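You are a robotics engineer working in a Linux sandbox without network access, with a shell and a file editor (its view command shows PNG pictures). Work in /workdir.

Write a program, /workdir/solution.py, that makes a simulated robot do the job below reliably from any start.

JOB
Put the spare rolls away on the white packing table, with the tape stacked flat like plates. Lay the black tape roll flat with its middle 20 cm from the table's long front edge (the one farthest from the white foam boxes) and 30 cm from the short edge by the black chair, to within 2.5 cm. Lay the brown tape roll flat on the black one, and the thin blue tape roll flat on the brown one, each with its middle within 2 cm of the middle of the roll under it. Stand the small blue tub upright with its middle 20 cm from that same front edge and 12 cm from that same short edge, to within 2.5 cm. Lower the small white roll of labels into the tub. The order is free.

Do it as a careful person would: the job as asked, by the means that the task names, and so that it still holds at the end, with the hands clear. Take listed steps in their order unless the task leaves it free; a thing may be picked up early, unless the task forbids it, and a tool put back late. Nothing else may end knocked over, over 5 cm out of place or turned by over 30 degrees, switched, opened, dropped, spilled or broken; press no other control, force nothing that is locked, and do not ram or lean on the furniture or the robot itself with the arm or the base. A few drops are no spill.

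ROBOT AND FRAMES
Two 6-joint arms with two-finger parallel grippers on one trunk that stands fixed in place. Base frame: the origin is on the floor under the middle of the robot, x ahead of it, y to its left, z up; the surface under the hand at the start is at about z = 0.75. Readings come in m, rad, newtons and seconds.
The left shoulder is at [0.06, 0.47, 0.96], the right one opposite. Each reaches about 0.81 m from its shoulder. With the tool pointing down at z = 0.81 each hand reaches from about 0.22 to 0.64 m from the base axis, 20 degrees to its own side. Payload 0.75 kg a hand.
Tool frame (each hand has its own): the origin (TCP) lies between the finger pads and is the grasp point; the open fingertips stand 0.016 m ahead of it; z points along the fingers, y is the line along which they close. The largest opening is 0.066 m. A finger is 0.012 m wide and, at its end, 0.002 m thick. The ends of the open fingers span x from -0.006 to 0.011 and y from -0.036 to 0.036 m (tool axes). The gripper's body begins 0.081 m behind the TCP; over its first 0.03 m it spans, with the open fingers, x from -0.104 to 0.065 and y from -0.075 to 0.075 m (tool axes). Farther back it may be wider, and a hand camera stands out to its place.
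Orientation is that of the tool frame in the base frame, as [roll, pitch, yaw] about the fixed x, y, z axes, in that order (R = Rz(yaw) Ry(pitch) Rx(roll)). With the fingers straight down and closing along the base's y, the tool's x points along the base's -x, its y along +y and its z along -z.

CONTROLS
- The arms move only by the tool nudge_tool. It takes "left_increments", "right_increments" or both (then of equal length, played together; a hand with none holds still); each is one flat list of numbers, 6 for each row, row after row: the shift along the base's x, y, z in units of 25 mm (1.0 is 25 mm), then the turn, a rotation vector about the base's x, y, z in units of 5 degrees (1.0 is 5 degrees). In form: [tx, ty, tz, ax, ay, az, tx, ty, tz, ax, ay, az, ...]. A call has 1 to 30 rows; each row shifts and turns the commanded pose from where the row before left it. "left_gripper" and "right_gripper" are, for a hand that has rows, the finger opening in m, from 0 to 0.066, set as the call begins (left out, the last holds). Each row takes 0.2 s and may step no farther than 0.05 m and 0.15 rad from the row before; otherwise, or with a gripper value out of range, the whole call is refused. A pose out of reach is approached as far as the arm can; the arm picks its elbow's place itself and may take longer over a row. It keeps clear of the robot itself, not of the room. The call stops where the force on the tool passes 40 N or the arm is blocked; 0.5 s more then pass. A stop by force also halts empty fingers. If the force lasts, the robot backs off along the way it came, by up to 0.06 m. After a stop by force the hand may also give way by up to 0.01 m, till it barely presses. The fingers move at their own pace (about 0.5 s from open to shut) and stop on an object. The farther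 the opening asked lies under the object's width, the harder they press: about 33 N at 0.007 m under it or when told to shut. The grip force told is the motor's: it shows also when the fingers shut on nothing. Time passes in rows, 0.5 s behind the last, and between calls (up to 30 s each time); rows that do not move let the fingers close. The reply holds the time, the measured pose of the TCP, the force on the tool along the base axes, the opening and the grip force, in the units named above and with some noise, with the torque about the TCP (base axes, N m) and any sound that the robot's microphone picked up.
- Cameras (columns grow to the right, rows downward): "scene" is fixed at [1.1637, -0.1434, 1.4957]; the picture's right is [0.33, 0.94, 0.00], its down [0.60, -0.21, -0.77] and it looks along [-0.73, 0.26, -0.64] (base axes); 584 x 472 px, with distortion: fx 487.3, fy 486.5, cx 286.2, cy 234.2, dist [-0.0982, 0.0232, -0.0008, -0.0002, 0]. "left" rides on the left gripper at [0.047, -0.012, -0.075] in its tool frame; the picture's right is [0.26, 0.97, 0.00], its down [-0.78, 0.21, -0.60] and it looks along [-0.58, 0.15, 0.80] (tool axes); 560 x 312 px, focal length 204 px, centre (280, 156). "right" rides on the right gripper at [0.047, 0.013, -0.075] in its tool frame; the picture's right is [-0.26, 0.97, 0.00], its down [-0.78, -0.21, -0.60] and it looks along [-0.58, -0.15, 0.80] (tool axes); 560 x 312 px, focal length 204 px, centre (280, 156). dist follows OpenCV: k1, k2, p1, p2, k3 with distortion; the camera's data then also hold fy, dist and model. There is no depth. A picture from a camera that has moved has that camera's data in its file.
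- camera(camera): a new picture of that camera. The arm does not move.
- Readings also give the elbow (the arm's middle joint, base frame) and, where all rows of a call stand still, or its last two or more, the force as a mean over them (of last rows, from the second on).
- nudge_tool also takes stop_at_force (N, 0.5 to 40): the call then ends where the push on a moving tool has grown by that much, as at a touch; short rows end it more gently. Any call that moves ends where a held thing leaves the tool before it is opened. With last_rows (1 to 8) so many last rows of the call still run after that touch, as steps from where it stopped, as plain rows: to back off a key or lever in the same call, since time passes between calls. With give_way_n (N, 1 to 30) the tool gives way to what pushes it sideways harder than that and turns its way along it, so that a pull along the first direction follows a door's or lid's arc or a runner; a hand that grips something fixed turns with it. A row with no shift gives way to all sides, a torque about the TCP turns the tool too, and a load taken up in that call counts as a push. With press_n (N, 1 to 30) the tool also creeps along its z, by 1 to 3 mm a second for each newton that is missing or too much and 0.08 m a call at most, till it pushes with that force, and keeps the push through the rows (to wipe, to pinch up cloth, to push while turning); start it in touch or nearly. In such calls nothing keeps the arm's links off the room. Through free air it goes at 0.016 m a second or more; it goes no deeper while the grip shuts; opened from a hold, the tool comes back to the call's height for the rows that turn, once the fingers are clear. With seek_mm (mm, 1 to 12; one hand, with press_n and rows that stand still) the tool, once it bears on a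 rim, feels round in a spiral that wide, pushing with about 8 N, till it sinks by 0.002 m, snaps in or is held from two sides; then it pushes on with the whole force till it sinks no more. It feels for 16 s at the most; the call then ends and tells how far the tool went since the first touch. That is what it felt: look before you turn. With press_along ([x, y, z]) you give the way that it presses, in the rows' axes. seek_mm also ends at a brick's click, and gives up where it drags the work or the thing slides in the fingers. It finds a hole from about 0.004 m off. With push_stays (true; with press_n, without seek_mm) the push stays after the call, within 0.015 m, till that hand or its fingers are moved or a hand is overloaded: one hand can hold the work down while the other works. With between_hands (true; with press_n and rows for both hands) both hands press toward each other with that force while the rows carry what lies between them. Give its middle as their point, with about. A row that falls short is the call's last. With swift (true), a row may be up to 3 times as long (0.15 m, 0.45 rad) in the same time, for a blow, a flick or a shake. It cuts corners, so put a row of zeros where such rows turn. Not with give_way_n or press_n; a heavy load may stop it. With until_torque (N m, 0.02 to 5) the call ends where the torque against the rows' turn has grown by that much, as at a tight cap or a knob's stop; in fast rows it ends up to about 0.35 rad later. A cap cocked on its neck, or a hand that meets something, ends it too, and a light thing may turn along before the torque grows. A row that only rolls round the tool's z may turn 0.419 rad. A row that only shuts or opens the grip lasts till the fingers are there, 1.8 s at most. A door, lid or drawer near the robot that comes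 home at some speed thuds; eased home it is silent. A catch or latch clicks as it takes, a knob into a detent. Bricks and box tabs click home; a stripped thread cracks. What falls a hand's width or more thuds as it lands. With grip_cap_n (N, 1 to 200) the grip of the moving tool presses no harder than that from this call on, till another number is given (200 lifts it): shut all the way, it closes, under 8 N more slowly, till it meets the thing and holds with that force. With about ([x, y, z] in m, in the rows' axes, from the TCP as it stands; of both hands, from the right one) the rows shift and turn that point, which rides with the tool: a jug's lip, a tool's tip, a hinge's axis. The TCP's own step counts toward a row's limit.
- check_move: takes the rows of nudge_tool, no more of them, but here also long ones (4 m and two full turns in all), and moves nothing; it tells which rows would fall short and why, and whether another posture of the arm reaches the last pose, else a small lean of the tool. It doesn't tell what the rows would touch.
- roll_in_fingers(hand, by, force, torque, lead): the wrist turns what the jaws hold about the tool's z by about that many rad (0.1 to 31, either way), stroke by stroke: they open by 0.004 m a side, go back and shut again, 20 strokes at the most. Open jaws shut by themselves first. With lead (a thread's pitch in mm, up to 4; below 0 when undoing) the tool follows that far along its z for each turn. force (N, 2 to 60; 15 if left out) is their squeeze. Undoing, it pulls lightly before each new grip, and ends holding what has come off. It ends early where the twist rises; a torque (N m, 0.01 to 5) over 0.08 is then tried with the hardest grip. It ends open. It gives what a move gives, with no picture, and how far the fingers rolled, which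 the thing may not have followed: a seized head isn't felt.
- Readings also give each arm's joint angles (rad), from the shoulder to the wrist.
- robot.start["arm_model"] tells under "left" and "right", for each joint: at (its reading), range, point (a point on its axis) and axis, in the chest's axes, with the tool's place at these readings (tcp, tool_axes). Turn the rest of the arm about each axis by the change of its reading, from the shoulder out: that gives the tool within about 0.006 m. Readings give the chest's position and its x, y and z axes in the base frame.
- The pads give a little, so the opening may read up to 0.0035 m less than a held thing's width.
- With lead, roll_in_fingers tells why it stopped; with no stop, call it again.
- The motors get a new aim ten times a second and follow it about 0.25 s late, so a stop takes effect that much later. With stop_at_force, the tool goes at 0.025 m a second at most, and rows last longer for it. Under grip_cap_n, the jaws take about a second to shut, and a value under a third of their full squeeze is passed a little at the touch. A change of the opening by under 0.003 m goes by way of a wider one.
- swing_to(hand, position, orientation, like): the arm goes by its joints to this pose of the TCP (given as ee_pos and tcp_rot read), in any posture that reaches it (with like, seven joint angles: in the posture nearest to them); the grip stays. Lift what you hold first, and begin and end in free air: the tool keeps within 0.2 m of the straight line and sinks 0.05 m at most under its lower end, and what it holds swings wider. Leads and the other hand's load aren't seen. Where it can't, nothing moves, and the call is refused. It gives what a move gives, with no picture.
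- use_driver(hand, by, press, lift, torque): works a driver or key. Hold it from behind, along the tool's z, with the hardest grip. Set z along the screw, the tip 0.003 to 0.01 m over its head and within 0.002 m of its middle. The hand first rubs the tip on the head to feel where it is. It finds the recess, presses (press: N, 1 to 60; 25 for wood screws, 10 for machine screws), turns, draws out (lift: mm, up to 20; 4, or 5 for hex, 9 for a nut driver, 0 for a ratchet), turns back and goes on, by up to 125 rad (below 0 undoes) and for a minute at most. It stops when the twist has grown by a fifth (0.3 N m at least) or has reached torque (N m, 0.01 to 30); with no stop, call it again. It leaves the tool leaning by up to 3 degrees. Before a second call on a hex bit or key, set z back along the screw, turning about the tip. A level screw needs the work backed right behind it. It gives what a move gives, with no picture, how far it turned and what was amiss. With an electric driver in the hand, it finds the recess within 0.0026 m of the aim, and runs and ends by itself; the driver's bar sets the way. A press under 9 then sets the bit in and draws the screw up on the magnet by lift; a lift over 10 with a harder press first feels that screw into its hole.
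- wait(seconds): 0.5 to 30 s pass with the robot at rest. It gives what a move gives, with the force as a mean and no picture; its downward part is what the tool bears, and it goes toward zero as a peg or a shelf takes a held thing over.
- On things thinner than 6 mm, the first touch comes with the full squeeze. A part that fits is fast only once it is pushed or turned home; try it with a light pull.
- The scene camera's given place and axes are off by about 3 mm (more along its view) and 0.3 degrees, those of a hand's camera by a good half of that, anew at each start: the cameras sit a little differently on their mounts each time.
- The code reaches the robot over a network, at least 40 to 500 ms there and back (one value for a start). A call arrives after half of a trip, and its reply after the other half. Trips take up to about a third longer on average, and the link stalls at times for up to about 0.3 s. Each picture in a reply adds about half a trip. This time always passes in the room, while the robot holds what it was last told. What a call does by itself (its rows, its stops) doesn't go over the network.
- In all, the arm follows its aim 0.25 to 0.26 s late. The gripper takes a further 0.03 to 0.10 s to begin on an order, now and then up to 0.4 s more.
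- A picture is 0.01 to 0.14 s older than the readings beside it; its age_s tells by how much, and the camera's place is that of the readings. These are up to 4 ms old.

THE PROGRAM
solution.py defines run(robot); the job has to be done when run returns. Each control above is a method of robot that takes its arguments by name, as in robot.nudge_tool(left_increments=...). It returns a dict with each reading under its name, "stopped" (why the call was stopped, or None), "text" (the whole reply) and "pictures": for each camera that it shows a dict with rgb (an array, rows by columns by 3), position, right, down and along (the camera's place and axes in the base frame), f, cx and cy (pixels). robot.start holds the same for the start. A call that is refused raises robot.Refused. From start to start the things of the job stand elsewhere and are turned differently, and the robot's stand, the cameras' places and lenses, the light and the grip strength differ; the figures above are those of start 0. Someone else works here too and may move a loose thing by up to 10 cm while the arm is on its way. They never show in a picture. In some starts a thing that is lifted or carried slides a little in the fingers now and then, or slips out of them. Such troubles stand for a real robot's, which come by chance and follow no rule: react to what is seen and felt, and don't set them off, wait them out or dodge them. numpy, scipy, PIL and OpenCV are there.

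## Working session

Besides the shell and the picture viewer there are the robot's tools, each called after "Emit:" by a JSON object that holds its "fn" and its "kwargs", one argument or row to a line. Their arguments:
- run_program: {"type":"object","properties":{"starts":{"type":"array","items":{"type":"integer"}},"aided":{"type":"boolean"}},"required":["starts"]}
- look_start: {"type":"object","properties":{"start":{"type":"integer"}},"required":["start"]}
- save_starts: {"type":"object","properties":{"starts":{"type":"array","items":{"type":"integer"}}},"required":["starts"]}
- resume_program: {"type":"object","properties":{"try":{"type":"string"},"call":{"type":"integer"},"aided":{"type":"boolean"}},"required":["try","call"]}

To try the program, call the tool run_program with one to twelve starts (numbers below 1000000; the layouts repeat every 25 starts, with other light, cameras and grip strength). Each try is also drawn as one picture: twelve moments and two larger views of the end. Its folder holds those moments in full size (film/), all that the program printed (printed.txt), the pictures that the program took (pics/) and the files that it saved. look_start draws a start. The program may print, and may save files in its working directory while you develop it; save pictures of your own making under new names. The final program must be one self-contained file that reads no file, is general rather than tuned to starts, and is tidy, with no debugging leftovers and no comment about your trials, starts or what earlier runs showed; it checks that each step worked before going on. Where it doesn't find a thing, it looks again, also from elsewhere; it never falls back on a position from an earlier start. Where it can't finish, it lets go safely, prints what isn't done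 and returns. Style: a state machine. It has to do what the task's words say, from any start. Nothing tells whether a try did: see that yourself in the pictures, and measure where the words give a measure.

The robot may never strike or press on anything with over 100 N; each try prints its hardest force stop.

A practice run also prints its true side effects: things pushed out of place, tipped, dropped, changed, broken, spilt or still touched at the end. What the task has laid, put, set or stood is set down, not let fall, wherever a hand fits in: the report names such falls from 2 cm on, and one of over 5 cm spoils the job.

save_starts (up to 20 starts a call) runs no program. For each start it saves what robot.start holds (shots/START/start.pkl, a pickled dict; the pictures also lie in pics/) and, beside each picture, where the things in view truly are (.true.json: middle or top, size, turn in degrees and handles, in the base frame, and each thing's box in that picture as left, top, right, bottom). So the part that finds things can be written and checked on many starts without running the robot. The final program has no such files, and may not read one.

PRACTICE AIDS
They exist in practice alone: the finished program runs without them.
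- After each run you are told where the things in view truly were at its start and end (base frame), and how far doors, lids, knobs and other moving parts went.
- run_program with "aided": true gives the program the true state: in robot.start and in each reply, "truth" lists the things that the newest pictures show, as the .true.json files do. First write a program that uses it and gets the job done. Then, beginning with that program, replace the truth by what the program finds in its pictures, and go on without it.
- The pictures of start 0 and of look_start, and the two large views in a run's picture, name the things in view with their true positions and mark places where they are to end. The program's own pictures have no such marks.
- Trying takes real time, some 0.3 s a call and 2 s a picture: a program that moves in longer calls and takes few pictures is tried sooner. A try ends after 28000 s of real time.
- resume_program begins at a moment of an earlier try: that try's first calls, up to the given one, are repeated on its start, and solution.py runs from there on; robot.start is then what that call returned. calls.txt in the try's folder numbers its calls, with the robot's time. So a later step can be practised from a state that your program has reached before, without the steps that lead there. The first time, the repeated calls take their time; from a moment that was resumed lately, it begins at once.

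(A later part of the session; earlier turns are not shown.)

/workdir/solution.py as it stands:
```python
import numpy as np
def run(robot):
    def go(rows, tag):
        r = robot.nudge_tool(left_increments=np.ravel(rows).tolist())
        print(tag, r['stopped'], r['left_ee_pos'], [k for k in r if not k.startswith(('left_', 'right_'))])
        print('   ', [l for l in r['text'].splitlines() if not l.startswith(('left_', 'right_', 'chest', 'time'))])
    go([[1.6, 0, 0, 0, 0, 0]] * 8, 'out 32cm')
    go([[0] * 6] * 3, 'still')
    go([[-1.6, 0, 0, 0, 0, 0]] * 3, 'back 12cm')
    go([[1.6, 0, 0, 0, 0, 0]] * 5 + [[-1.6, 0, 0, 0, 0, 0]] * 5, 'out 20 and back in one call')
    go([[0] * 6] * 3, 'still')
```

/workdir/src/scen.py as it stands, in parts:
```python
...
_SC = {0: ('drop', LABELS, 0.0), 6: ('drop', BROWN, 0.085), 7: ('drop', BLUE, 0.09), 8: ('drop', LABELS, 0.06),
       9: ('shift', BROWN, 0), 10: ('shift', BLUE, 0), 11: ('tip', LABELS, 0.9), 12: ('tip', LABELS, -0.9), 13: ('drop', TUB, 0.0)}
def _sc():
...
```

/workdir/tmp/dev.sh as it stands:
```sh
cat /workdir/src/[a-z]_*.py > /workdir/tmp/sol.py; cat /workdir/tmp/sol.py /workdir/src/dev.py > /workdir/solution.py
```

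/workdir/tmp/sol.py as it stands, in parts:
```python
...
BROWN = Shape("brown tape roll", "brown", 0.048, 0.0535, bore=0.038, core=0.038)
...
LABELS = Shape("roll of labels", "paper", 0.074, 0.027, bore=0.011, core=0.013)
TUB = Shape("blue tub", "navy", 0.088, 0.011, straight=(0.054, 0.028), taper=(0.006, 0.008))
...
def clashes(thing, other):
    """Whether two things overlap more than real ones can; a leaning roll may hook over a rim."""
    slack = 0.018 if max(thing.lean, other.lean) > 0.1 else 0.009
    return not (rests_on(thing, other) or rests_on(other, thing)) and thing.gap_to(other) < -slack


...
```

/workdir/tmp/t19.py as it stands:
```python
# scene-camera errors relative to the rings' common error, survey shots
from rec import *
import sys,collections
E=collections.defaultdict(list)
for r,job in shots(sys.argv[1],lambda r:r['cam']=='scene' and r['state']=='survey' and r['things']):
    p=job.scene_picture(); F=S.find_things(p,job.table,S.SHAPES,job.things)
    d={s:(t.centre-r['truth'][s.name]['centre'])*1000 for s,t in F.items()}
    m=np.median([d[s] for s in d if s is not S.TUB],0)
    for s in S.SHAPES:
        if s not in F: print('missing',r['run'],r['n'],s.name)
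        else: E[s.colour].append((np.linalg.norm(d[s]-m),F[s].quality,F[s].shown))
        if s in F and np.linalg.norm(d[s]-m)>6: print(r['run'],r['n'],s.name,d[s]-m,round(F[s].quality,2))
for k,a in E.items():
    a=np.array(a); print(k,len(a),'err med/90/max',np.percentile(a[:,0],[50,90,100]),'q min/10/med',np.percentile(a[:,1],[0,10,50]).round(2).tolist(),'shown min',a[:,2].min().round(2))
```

```bash
cd /workdir
python - <<'E'
s=open('src/scen.py').read()
s=s.replace("13: ('drop', TUB, 0.0)}","13: ('drop', LABELS, 0.055), 4: ('drop', LABELS, 0.045), 1: ('drop', BROWN, 0.06)}")
open('src/scen.py','w').write(s)
E
sh tmp/dev.sh; cat src/scen.py >> solution.py; cd tmp; timeout 400 python t19.py '009_start*' | tail -8
```

```text
009_start115 107 blue tub [0.2 7.6 0. ] 0.96
009_start115 164 blue tub [0.6 6.1 0. ] 0.89
black 47 err med/90/max [0.6 1.4 2.3] q min/10/med [0.77, 0.84, 0.88] shown min 0.22
brown 47 err med/90/max [0.8 1.7 2.6] q min/10/med [0.75, 0.77, 0.82] shown min 0.25
blue 47 err med/90/max [1.  2.3 3.3] q min/10/med [0.83, 0.88, 0.92] shown min 0.88
navy 47 err med/90/max [2.  4.3 7.6] q min/10/med [0.76, 0.78, 0.85] shown min 0.62
paper 47 err med/90/max [1.2 2.4 4.1] q min/10/med [0.78, 0.83, 0.93] shown min 1.0
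```

Emit:
{"fn": "run_program", "kwargs": {
  "starts": [208,212,213,204],
  "aided": true
}}

```text
start 208: the program ran to its end; ended at 184 s after 120 calls; force stops 0; side effects: label roll was dropped, not set down; picture: runs/013_start208/film.png
truly, at the start (base frame, m): duct tape middle [0.249, 0.19, 0.774], turned -179.0 degrees; front packing table strip top [0.315, 0.347, 0.75], turned -90.0 degrees; packing tape roll middle [0.246, -0.105, 0.774], turned -155.0 degrees; masking tape middle [0.573, 0.116, 0.762], turned -76.0 degrees; blue tub middle [0.623, -0.065, 0.794], turned -90.0 degrees; label roll middle [0.241, 0.08, 0.787], turned -2.0 degrees; blue tray top [0.623, -0.065, 0.754], turned -90.0 degrees
truly, at the end (base frame, m): duct tape middle [0.387, 0.039, 0.774], turned -174.0 degrees; front packing table strip top [0.315, 0.347, 0.75], turned -90.0 degrees; packing tape roll middle [0.388, 0.037, 0.822], turned -135.0 degrees; masking tape middle [0.573, 0.116, 0.762], turned -76.0 degrees; blue tub middle [0.388, -0.137, 0.794], turned -100.0 degrees; label roll middle [0.291, -0.118, 0.777], turned -99.0 degrees; kitchen scale tare button middle [0.155, -1.014, 0.839], slid to -0.0 (shut 0.0, open 0.002); marker pen middle [0.287, 0.5, 0.759], turned -90.0 degrees; crossed-out label middle [-0.009, -1.02, 0.821], turned -90.0 degrees; shipping label middle [-0.063, -1.02, 0.821], turned -90.0 degrees; label backing sheet middle [-0.09, -1.02, 0.82], turned -90.0 degrees; shipping label middle [-0.117, -1.02, 0.821], turned -90.0 degrees; left grey cupboard door middle [0.073, -0.927, 0.65], turned to 0.0 degrees (shut 0.0, open 108.0)
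truly, parts that move: left grey cupboard door turns from 0 (shut) to 108 (open) degrees: 0 at the start, 0 to 0 on the way, 0 at the end; kitchen scale tare button slides from 0 (shut) to 2 (open) mm: -0 at the start, -0 to -0 on the way, -0 at the end
Not done: the roll of labels is not in its place.
Not done: the blue tape roll is not in its place.

start 212: the program ran to its end; ended at 341 s after 216 calls; force stops 0; side effects: none; picture: runs/013_start212/film.png
truly, at the start (base frame, m): duct tape middle [0.318, 0.274, 0.774], turned -93.0 degrees; front packing table strip top [0.315, 0.447, 0.75], turned -90.0 degrees; packing tape roll middle [0.301, 0.0, 0.774], turned -90.0 degrees; masking tape middle [0.615, 0.235, 0.762], turned 122.0 degrees; blue tub middle [0.571, 0.073, 0.794], turned -90.0 degrees; label roll middle [0.264, 0.151, 0.787], turned 175.0 degrees; blue tray top [0.571, 0.073, 0.754], turned -90.0 degrees
truly, at the end (base frame, m): duct tape middle [0.388, 0.143, 0.774], turned -103.0 degrees; front packing table strip top [0.315, 0.447, 0.75], turned -90.0 degrees; packing tape roll middle [0.388, 0.144, 0.822], turned -76.0 degrees; masking tape middle [0.391, 0.141, 0.858], turned 90.0 degrees; blue tub middle [0.389, -0.039, 0.794], turned -140.0 degrees; label roll middle [0.392, -0.04, 0.791], turned 145.0 degrees; kitchen scale tare button middle [0.155, -0.914, 0.839], slid to -0.0 (shut 0.0, open 0.002); crossed-out label middle [-0.009, -0.92, 0.821], turned -90.0 degrees; shipping label middle [-0.063, -0.92, 0.821], turned -90.0 degrees; label backing sheet middle [-0.09, -0.92, 0.82], turned -90.0 degrees; shipping label middle [-0.117, -0.92, 0.821], turned -90.0 degrees; marker pen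 middle [0.331, 0.6, 0.759], turned -90.0 degrees; kitchen scale middle [0.21, -1.0, 0.829], turned 180.0 degrees; left grey cupboard door middle [0.073, -0.827, 0.65], turned to 0.0 degrees (shut 0.0, open 108.0); shipping label middle [-0.171, -0.92, 0.821], turned -90.0 degrees
truly, parts that move: left grey cupboard door turns from 0 (shut) to 108 (open) degrees: 0 at the start, 0 to 0 on the way, 0 at the end; kitchen scale tare button slides from 0 (shut) to 2 (open) mm: -0 at the start, -0 to -0 on the way, -0 at the end

start 213: the program ran to its end; ended at 507 s after 258 calls; force stops 0; side effects: label roll was dropped, not set down; picture: runs/013_start213/film.png
truly, at the start (base frame, m): duct tape middle [0.269, 0.309, 0.774], turned -174.0 degrees; front packing table strip top [0.315, 0.447, 0.75], turned -90.0 degrees; packing tape roll middle [0.251, -0.02, 0.774], turned 160.0 degrees; masking tape middle [0.522, 0.229, 0.762], turned 15.0 degrees; blue tub middle [0.55, 0.059, 0.794], turned -90.0 degrees; label roll middle [0.265, 0.132, 0.787], turned -140.0 degrees; blue tray top [0.55, 0.059, 0.754], turned -90.0 degrees; marker pen middle [0.311, 0.6, 0.759], turned -90.0 degrees
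truly, at the end (base frame, m): duct tape middle [0.388, 0.136, 0.774], turned 135.0 degrees; front packing table strip top [0.315, 0.447, 0.75], turned -90.0 degrees; packing tape roll middle [0.391, 0.134, 0.822], turned 173.0 degrees; masking tape middle [0.393, 0.135, 0.858], turned -15.0 degrees; blue tub middle [0.39, -0.045, 0.794], turned -141.0 degrees; label roll middle [0.325, 0.024, 0.777], turned -141.0 degrees; kitchen scale tare button middle [0.155, -0.914, 0.839], slid to -0.0 (shut 0.0, open 0.002); crossed-out label middle [-0.009, -0.92, 0.821], turned -90.0 degrees; shipping label middle [-0.063, -0.92, 0.821], turned -90.0 degrees; label backing sheet middle [-0.09, -0.92, 0.82], turned -90.0 degrees; marker pen middle [0.311, 0.6, 0.759], turned -90.0 degrees; kitchen scale middle [0.21, -1.0, 0.829], turned 180.0 degrees; left grey cupboard door middle [0.073, -0.827, 0.65], turned to 0.0 degrees (shut 0.0, open 108.0); shipping label middle [-0.171, -0.92, 0.821], turned -90.0 degrees
truly, parts that move: left grey cupboard door turns from 0 (shut) to 108 (open) degrees: 0 at the start, 0 to 0 on the way, 0 at the end; kitchen scale tare button slides from 0 (shut) to 2 (open) mm: -0 at the start, -0 to -0 on the way, -0 at the end
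Not done: the roll of labels is not in its place.

start 204: the program ran to its end; ended at 281 s after 140 calls; force stops 0; side effects: label roll was dropped, not set down; picture: runs/013_start204/film.png
truly, at the start (base frame, m): duct tape middle [0.276, 0.186, 0.774], turned -85.0 degrees; front packing table strip top [0.315, 0.347, 0.75], turned -90.0 degrees; packing tape roll middle [0.24, -0.11, 0.774], turned -7.0 degrees; masking tape middle [0.585, 0.131, 0.762], turned -73.0 degrees; blue tub middle [0.556, -0.095, 0.794], turned -90.0 degrees; label roll middle [0.246, 0.055, 0.787], turned 152.0 degrees; marker pen middle [0.286, 0.5, 0.759], turned -90.0 degrees
truly, at the end (base frame, m): duct tape middle [0.391, 0.039, 0.774], turned -90.0 degrees; front packing table strip top [0.315, 0.347, 0.75], turned -90.0 degrees; packing tape roll middle [0.393, 0.033, 0.822], turned -57.0 degrees; masking tape middle [0.585, 0.131, 0.762], turned -73.0 degrees; blue tub middle [0.389, -0.139, 0.794], turned -52.0 degrees; label roll middle [0.463, -0.081, 0.777], turned 128.0 degrees; blue tray top [0.389, -0.139, 0.754], turned -52.0 degrees; marker pen middle [0.286, 0.5, 0.759], turned -90.0 degrees; mobile phone middle [0.808, -0.056, 0.754], turned -102.0 degrees
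truly, parts that move: left grey cupboard door turns from 0 (shut) to 108 (open) degrees: 0 at the start, 0 to 0 on the way, 0 at the end
Traceback (most recent call last):
  File "solution.py", line 1700, in run
    state = state()
  File "solution.py", line 1474, in descend
    moved = arm.settle(backed_off(move.grasp, tips_above))
  File "solution.py", line 919, in settle
    if not self.go(pose, pace=0.015):
           ~~~~~~~^^^^^^^^^^^^^^^^^^
  File "solution.py", line 1661, in g
    r = f(self, *a, **k); after(self, r, *a, **k); return r
  File "solution.py", line 908, in go
    path += list(self.joints_for(poses_between(last, pose, np.arange(1, rows + 1) / rows)))
                                                           ~~~~~~~~~^^^^^^^^^^^^^
numpy._core._exceptions._ArrayMemoryError: Unable to allocate 518. PiB for an array with shape (72946202444272656,) and data type int64
```

```bash
cd /workdir; wc -l src/*.py; ls runs | tail -30
```

```text
  477 src/a_vision.py
  225 src/b_scene.py
  256 src/c_arm.py
  227 src/d_plan.py
   89 src/dev.py
  432 src/e_job.py
   42 src/scen.py
 1748 total
008_start105
008_start106
008_start107
008_start108
009_start108
009_start110
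009_start111
009_start112
009_start113
009_start114
009_start115
009_start116
010_start200
010_start201
010_start202
010_start204
010_start205
011_start206
011_start207
011_start208
011_start209
011_start210
011_start211
011_start212
011_start225
012_start0
013_start204
013_start208
013_start212
013_start213
```

```bash
cd /workdir; cat src/e_job.py
```

```text
# ---------------------------------------------------------------- the job

ORDER = (BLACK, BROWN, TUB, LABELS, BLUE)
ON_TABLE = {BLACK: (0.20, 0.30), TUB: (0.20, 0.12)}     # from the front edge and the short edge
SUPPORT = {BROWN: BLACK, BLUE: BROWN, LABELS: TUB}
ALLOWED_MISS = 0.017
WANTED_MISS = 0.012     # a thing that is still free is set down anew if it is farther off
# How far a thing may be from where it is expected in a hand camera's picture: shifts, then turns.
UNCALIBRATED = np.array([0.024, 0.024, 0.012, 0.06, 0.06, 0.06])
RESTING = np.array([0.003, 0.003, 0.002, 0.015, 0.015, 0.02])
LEANING = np.array([0.02, 0.02, 0.01, 0.15, 0.15, 0.15])
HELD = np.array([0.002, 0.001, 0.0015, 0.02, 0.02, 0.02])       # in the tool's axes
SLID = np.array([0.004, 0.001, 0.01, 0.03, 0.08, 0.03])         # in the tool's axes
MOST_TRIES = 8          # to move one thing
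MOST_SET_DOWNS = 6      # with one grip


def lies_over(other, thing):
    """Whether other rests or leans on thing, and so has to go before thing can be lifted."""
    raised = other.top > thing.top and (other.lean > 0.02 or other.foot > TABLE_Z + 0.02)
    overhang = other.hull()[other.hull()[:, 2] > thing.top - 0.012]
    overhang[:, 2] = thing.centre[2]
    return rests_on(other, thing) or (raised and np.any(thing.distance(overhang, hollow=False) < -0.004))


class Job:
    """The state machine. Each state does one step, checks it and returns the next state."""

    def __init__(self, robot):
        self.robot = robot
        self.arms = [Arm(robot, side) for side in ("left", "right")]
        self.things = {}        # all that rest, by shape
        self.table = None
        self.clutter = np.ones((1, 1))
        self.move = None
        self.held = None        # the shape in the hand
        self.set_downs = 0
        self.tries = Counter()
        self.failed_grasps = []
        self.fallen = set()     # the shapes that slipped out and were not set down since
        self.exacting = True    # whether a thing that lies just well enough is still moved

    # -- seeing

    def others(self, shape):
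        return [thing for thing in self.things.values() if thing.shape is not shape]

    def surroundings(self):
        return Surroundings(list(self.things.values()), self.clutter)

    def in_hand(self):
        return self.move.thing.at(self.move.arm.pose @ np.linalg.inv(self.move.hold))

    def scene_picture(self):
        picture = Picture(self.robot.camera(camera="scene")["pictures"]["scene"])
        for arm in self.arms:
            for part in arm.body_parts():
                picture.cover(picture.hidden, part, 3)
        return picture

    def scene_changed(self):
        """Look whether something was moved while the arm was on its way."""
        picture = self.scene_picture()
        if self.held:
            picture.cover(picture.hidden, self.in_hand().hull(), 6)
        seen = [shape for shape, thing in self.things.items()
                if thing.shown and in_view(picture, thing, self.others(shape)) > 0.5]
        found = find_things(picture, self.table, seen, self.things)
        changed = changes(self.things, found)
        self.things = {shape: thing if shape in changed else self.things[shape]
                       for shape, thing in found.items()}
        return bool(changed)

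    def look(self, arm, picture=None):
        """A hand camera's picture, after the arm was calibrated on the known things in it."""
        picture = picture or arm.picture()
        reach = 0.016 if arm.sightings else 0.04
        pairs = []
        for shape, known in self.things.items():
            others = self.others(shape)
            near = np.linalg.norm(known.centre - picture.eye) < 0.4
            if near and known.shown and known.lean < 0.1 and in_view(picture, known, others) > 0.45:
                seen = fit_close_up(picture, known, others, flat_shifts(reach, 0.004), UNCALIBRATED)
                if seen.quality > 0.65 and seen.offset_from(known.centre) < 1.2 * reach:
                    pairs.append((seen, known))
        arm.calibrate(picture, pairs)
        return picture

    def locate(self, picture, known):
        """Where a hand camera's picture shows a resting thing, or None if it is not about there."""
        spread = LEANING if known.lean > 0.1 else RESTING
        seen = fit_close_up(picture, known, self.others(known.shape), flat_shifts(0.02, 0.004), spread)
        return seen if seen.quality > DOUBTFUL and seen.offset_from(known.centre) < 0.02 else None

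    def grip_is_right(self):
        shape = self.move.thing.shape
        width = 2 * shape.radius if shape is LABELS else shape.wall
        return max(width - 0.007, 0.0007) < self.move.arm.gap < width + 0.011

    def check_hold(self):
        """Measure how the thing sits in the fingers. The picture taken, or None if it is gone."""
        move, arm = self.move, self.move.arm
        picture = arm.picture()
        tool, guess = arm.pose, self.in_hand()
        slides = grid(np.arange(-0.012, 0.013, 0.004), [0.0], np.arange(-0.008, 0.025, 0.004)) @ tool[:3, :3].T
        below = [other for other in self.others(self.held) if other.top < guess.centre[2]]
        seen = fit_close_up(picture, guess, below, np.zeros((1, 3)), HELD, tool)
        if seen.quality < SURE:
            turned = [guess.moved(turn(angle * tool[:3, 1]), tool[:3, 3]) for angle in np.radians([0, 12, -12])]
            slid = max((fit_close_up(picture, thing, below, slides, SLID, tool) for thing in turned),
                       key=lambda thing: thing.quality)
            seen = slid if slid.quality > seen.quality + 0.15 else seen
        if seen.quality > DOUBTFUL:
            move.hold = np.linalg.inv(seen.pose) @ tool
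        if not self.grip_is_right():
            return None
        picture.cover(picture.hidden, self.in_hand().hull(), 4)
        return picture

    # -- knowing what is left to do

    def goal_for(self, shape):
        """Where a shape is to end, or None while what it is to rest on is not in place."""
        if shape in SUPPORT:
            under = SUPPORT[shape]
            return Goal.upon(shape, self.things[under]) if self.is_placed(under) else None
        goal = Goal(shape, self.table.spot(*ON_TABLE[shape]))
        if shape is TUB and LABELS in self.things:
            ends = np.array([goal.foot, self.things[LABELS].centre])
            bringer = min(self.arms, key=lambda arm: np.linalg.norm(ends - arm.shoulder, axis=1).max())
            goal.best_yaw = bringer.crosswise(goal.foot)
        return goal

    def is_placed(self, shape):
        thing, goal = self.things.get(shape), self.table and self.goal_for(shape)
        if not thing or not goal:
            return False
        may_improve = self.exacting and self.tries[shape] < MOST_TRIES / 2 and not self.on_top_of(thing)
        if may_improve and shape in self.fallen:
            return False
        if shape is LABELS:
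            return rests_on(thing, goal.under)
        return (thing.lean < 0.1 and abs(thing.foot - goal.foot[2]) < 0.012
                and thing.offset_from(goal.foot) < (WANTED_MISS if may_improve else ALLOWED_MISS))

    def on_top_of(self, thing):
        return [other for other in self.others(thing.shape) if lies_over(other, thing)]

    def in_the_way(self, goal):
        """The things that take up the room at a goal, other than the one that is to bear it."""
        room = goal.thing(self.table.yaw + np.pi / 2)
        bearer = goal.under.shape if goal.under else None
        return [other for other in self.others(goal.shape)
                if other.shape is not bearer and room.gap_to(other) < 0.008]

    def plan(self, thing, goal):
        poses = [thing]
        if thing.shape.is_round and thing.is_tipped:
            poses.append(replace(thing, axes=thing.axes * [1, -1, -1]))
        moves = (plan_move(self.arms, pose, goal, self.surroundings(), self.failed_grasps) for pose in poses)
        return min(filter(None, moves), key=lambda move: move.cost, default=None)

    def waiting_spots(self, shape, near):
        """Free places close to some points that leave the goals free."""
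        keep_free = [Goal(s, self.table.spot(*spot)).thing(yaw) for s, spot in ON_TABLE.items()
                     for yaw in (0, np.pi / 2) if s is not shape]
        return free_spots(shape, self.table, self.surroundings(), keep_free,
                          lambda spots: sum(np.linalg.norm(spots - point, axis=1) ** 2 for point in near) ** 0.5)

    def plan_aside(self, thing, goal=None):
        """A move to a free spot; with a goal, to one from which that goal can then be reached."""
        near = [thing.centre] + ([goal.foot] * 2 if goal else [])
        for spot in self.waiting_spots(thing.shape, near):
            move = self.plan(thing, spot)
            if move and (not goal or self.plan(spot.thing(move.yaw), goal)):
                return move
        return None

    def plan_turn(self, thing):
        """A move that lays a tipped roll square to an arm, which can then stand it up."""
        heading = np.arctan2(thing.axes[1, 2], thing.axes[0, 2])
        for spot in self.waiting_spots(thing.shape, [thing.centre]) if thing.is_tipped else []:
            for arm in self.arms:
                lying = replace(spot, posture=thing.axes, best_yaw=arm.crosswise(spot.foot) - heading)
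                move = self.plan(thing, lying)
                if move and self.plan(lying.thing(move.yaw), spot):
                    return move
        return None

    def possible_moves(self):
        """Moves straight to a goal first, then those that make one possible."""
        may_move = [shape for shape in ORDER if shape in self.things and self.tries[shape] < MOST_TRIES]
        due = [(self.things[shape], self.goal_for(shape)) for shape in may_move
               if self.goal_for(shape) and not self.is_placed(shape)]
        for thing, goal in due:
            if not self.on_top_of(thing) + self.in_the_way(goal):
                yield self.plan(thing, goal) or self.plan_aside(thing, goal) or self.plan_turn(thing)
        for thing, goal in due:
            close = [other for other in self.others(thing.shape)
                     if not self.is_placed(other.shape) and other.gap_to(thing) < 0.05]
            for other in self.on_top_of(thing) + self.in_the_way(goal) or close:
                while self.on_top_of(other):
                    other = max(self.on_top_of(other), key=lambda upper: upper.top)
                if other.shape in may_move:
                    yield self.plan_aside(other)

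    def aim_held(self, goals):
        """Take the first of the goals at which the hand can set down what it holds."""
        move = self.move
        for goal in goals:
            if goal and not self.in_the_way(goal):
                yaws, cost = place_costs(move.arm, goal, move.hold[None], move.arm.pose[None], self.surroundings())
                if np.isfinite(cost.min()):
                    move.goal, move.yaw = goal, yaws[np.argmin(cost)]
                    return True
        return False

    def unseen(self):
        return [shape for shape in SHAPES if shape not in self.things or not self.things[shape].shown]

    # -- the states

    def survey(self):
        """With the arms parked, find the things and the table."""
        for arm in self.arms:
            if not (arm.park() or arm.park()):
                return self.finish
        for _ in range(2):
            picture = self.scene_picture()
            self.things = find_things(picture, self.table, SHAPES, self.things)
            self.table = self.table or find_table(picture, self.things.values())
            if self.table:
                self.clutter = find_clutter(picture, self.table, self.things.values())
                if not self.unseen():
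                    return self.choose
        return self.search

    def search(self):
        """Look with the hand cameras for what the scene camera does not show."""
        missing = self.unseen()
        for arm in self.arms:
            for waist, out in ((0.9, 0.3), (1.1, 0.48), (0.55, 0.48), (0.2, 0.3)):
                if self.table and not missing:
                    break
                arm.travel(arm.pointing_down(-arm.outward * waist, out, TRAVEL_Z))
                picture = self.look(arm)
                found = find_things(picture, self.table, missing, self.things)
                for shape in [shape for shape in missing if shape in found]:
                    if found[shape].shown and found[shape].quality > FOUND:
                        self.things[shape] = replace(found[shape], shown=0.0)
                        missing.remove(shape)
                self.table = self.table or find_table(picture, self.things.values())
            arm.park()
        return self.choose if self.table else self.finish

    def choose(self):
        self.move = next(filter(None, self.possible_moves()), None)
        if self.move:
            self.tries[self.move.thing.shape] += 1
            return self.approach
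        if self.exacting:
            self.exacting = False
            return self.choose
        return self.finish

    def approach(self):
        move = self.move
        view = shifted(backed_off(move.grasp, HOVER), 0.025 * move.grasp[:3, 0])
        arrived = move.arm.grip(OPENING[move.thing.shape]) and move.arm.travel(view)
        return self.descend if arrived and not self.scene_changed() else self.withdraw

    def descend(self):
        """Bring the fingers round the thing, with a look before each stage and one at the end."""
        move, arm = self.move, self.move.arm
        shape = move.thing.shape
        tips_above = (shape.height / 2 - move.entry[2, 3] + 0.03) / -move.entry[2, 2]
        for _ in range(7):
            seen = self.locate(self.look(arm), self.things[shape])
            if not seen:
                break
            move.thing = seen
            aside, across, ahead = arm.miss(move.grasp) @ move.grasp[:3, :3]
            in_line = max(abs(aside), abs(across)) < (0.003 if shape is LABELS else 0.005)
            if in_line and abs(ahead) < 0.004:
                return self.grip
            if ahead > tips_above + 0.01 or (not in_line and ahead > 0.02):
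                moved = arm.settle(backed_off(move.grasp, tips_above))
            else:
                moved = arm.go(move.grasp, pace=0.01, free=False)
                moved = moved and arm.miss(move.grasp) @ move.grasp[:3, 2] < 0.009 and arm.settle(move.grasp)
            if not moved:
                break
        self.failed_grasps.append(move.grasp)
        return self.withdraw

    def grip(self):
        move, arm = self.move, self.move.arm
        arm.grip(0.0)
        if not self.grip_is_right():
            self.failed_grasps.append(move.grasp)
            return self.release
        centred = shifted(arm.pose, arm.pose[:3, 1] * (arm.miss(move.grasp) @ arm.pose[:3, 1]))
        move.hold = move.hold @ np.linalg.inv(move.grasp) @ centred
        self.held, self.set_downs = move.thing.shape, 0
        del self.things[self.held]
        return self.lift

    def lift(self):
        arm = self.move.arm
        arm.go(shifted(arm.pose, UP * 0.03), pace=0.01)
        return self.carry if self.check_hold() else self.lost

    def carry(self):
        """Take the thing to its goal or, if that is no longer fit for it, to a free spot."""
        move = self.move
        self.set_downs += 1
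        goals = [self.goal_for(self.held) if move.goal.final else move.goal]
        if self.set_downs > MOST_SET_DOWNS / 2 or not self.aim_held(goals):
            spots = self.waiting_spots(self.held, [self.in_hand().centre])
            if self.set_downs > MOST_SET_DOWNS or not self.aim_held(spots):
                return self.put_back
        arrived = move.arm.go(*route(move, self.surroundings()), pace=0.03)
        if not arrived:
            return self.carry if self.check_hold() else self.lost
        return self.align

    def align(self):
        """Above the goal, check the grip and what the thing is to rest on."""
        move, arm = self.move, self.move.arm
        picture = self.check_hold()
        if not picture:
            return self.lost
        if self.scene_changed():
            return self.carry
        under = move.goal.under
        if under and in_view(self.look(arm, picture), under, self.others(under.shape)) > 0.3:
            seen = self.locate(picture, under)
            if seen:
                move.goal = Goal.upon(self.held, seen)
        above = under.top if under else TABLE_Z
        settled = arm.settle(shifted(move.place, UP * (above + 0.014 - move.goal.foot[2])))
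        if not self.grip_is_right():
            return self.lost
        return self.lower if settled else self.rise

    def lower(self):
        """Go down in steps till the hand no longer follows: the thing then rests."""
        move, arm = self.move, self.move.arm
        above = -arm.miss(move.place)[2]
        for height in [*np.arange(above - 0.03, 0.015, -0.03), 0.005, -0.002, -0.008, -0.014, -0.02]:
            moved = arm.go(shifted(move.place, UP * height), pace=0.008, free=False)
            if not self.grip_is_right():
                return self.lost
            before, above = above, -arm.miss(move.place)[2]
            if not moved or above - height > 0.014 or (height < -0.005 and before - above < 0.003):
                return self.check_rest if above < 0.009 else self.rise
        return self.rise

    def rise(self):
        """The thing did not come to rest where it should: lift it and look again."""
        move, arm = self.move, self.move.arm
        top = move.goal.under.top if move.goal.under else TABLE_Z
        arm.go(shifted(arm.pose, UP * max(top + 0.03 - self.in_hand().foot, 0.015)), pace=0.01)
        if not self.check_hold():
            return self.lost
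        self.scene_changed()
        return self.carry

    def check_rest(self):
        """Before letting go of a tape roll, measure with the scene camera where it lies."""
        move, arm = self.move, self.move.arm
        if move.goal.final and self.held in TAPES and self.set_downs < 3:
            goal = self.goal_for(self.held)
            seen = fit_near(self.scene_picture(), move.goal.thing(), self.others(self.held), 0.025)
            if seen.quality > SURE and seen.shown > 0.5 and seen.offset_from(goal.foot) > 0.007:
                self.set_downs += 1
                move.goal.foot = move.goal.foot + (goal.foot - seen.centre) * [1, 1, 0]
                arm.go(shifted(arm.pose, UP * 0.012), pace=0.008)
                return self.lower if arm.settle(shifted(move.place, UP * 0.012)) else self.rise
        return self.release

    def put_back(self):
        """There is no place for the thing: take it back to where it was picked up."""
        move, arm = self.move, self.move.arm
        foot = np.r_[move.thing.centre[:2], move.thing.foot]
        move.goal, move.yaw = Goal(self.held, foot, final=False, posture=move.thing.axes), 0.0
        arm.go(arm.high_above(arm.pose), arm.high_above(move.place), shifted(move.place, 0.02 * UP))
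        arm.go(shifted(move.place, -0.004 * UP), pace=0.008, free=False)
        return self.release

    def release(self):
        move, arm = self.move, self.move.arm
        if self.held:
            self.things[self.held] = move.goal.thing(move.yaw)
            self.fallen.discard(self.held)
            self.held = None
        arm.grip(OPENING[move.thing.shape])
        return self.withdraw

    def lost(self):
        """The thing slipped out; the next survey looks for it."""
        self.fallen.add(self.held)
        self.held = None
        self.move.arm.grip(OPENING[self.move.thing.shape])
        return self.withdraw

    def withdraw(self):
        arm = self.move.arm
        if arm.pose[2, 3] < TRAVEL_Z - 0.08:
            arm.go(backed_off(arm.pose, 0.06), pace=0.015)
        return self.survey

    def finish(self):
        for shape in ORDER:
            if not self.table:
                print(f"Not done: the {shape.name} has no place, as the table's edges were not found.")
            elif shape not in self.things:
                print(f"Not done: the {shape.name} was not found.")
            elif not self.is_placed(shape):
                print(f"Not done: the {shape.name} is not in its place.")
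            elif shape in self.fallen:
                print(f"Not done: the {shape.name} fell into its place and could not be set down anew.")
        return None


def run(robot):
    job = Job(robot)
    state = job.survey
    while state:
        state = state()
```

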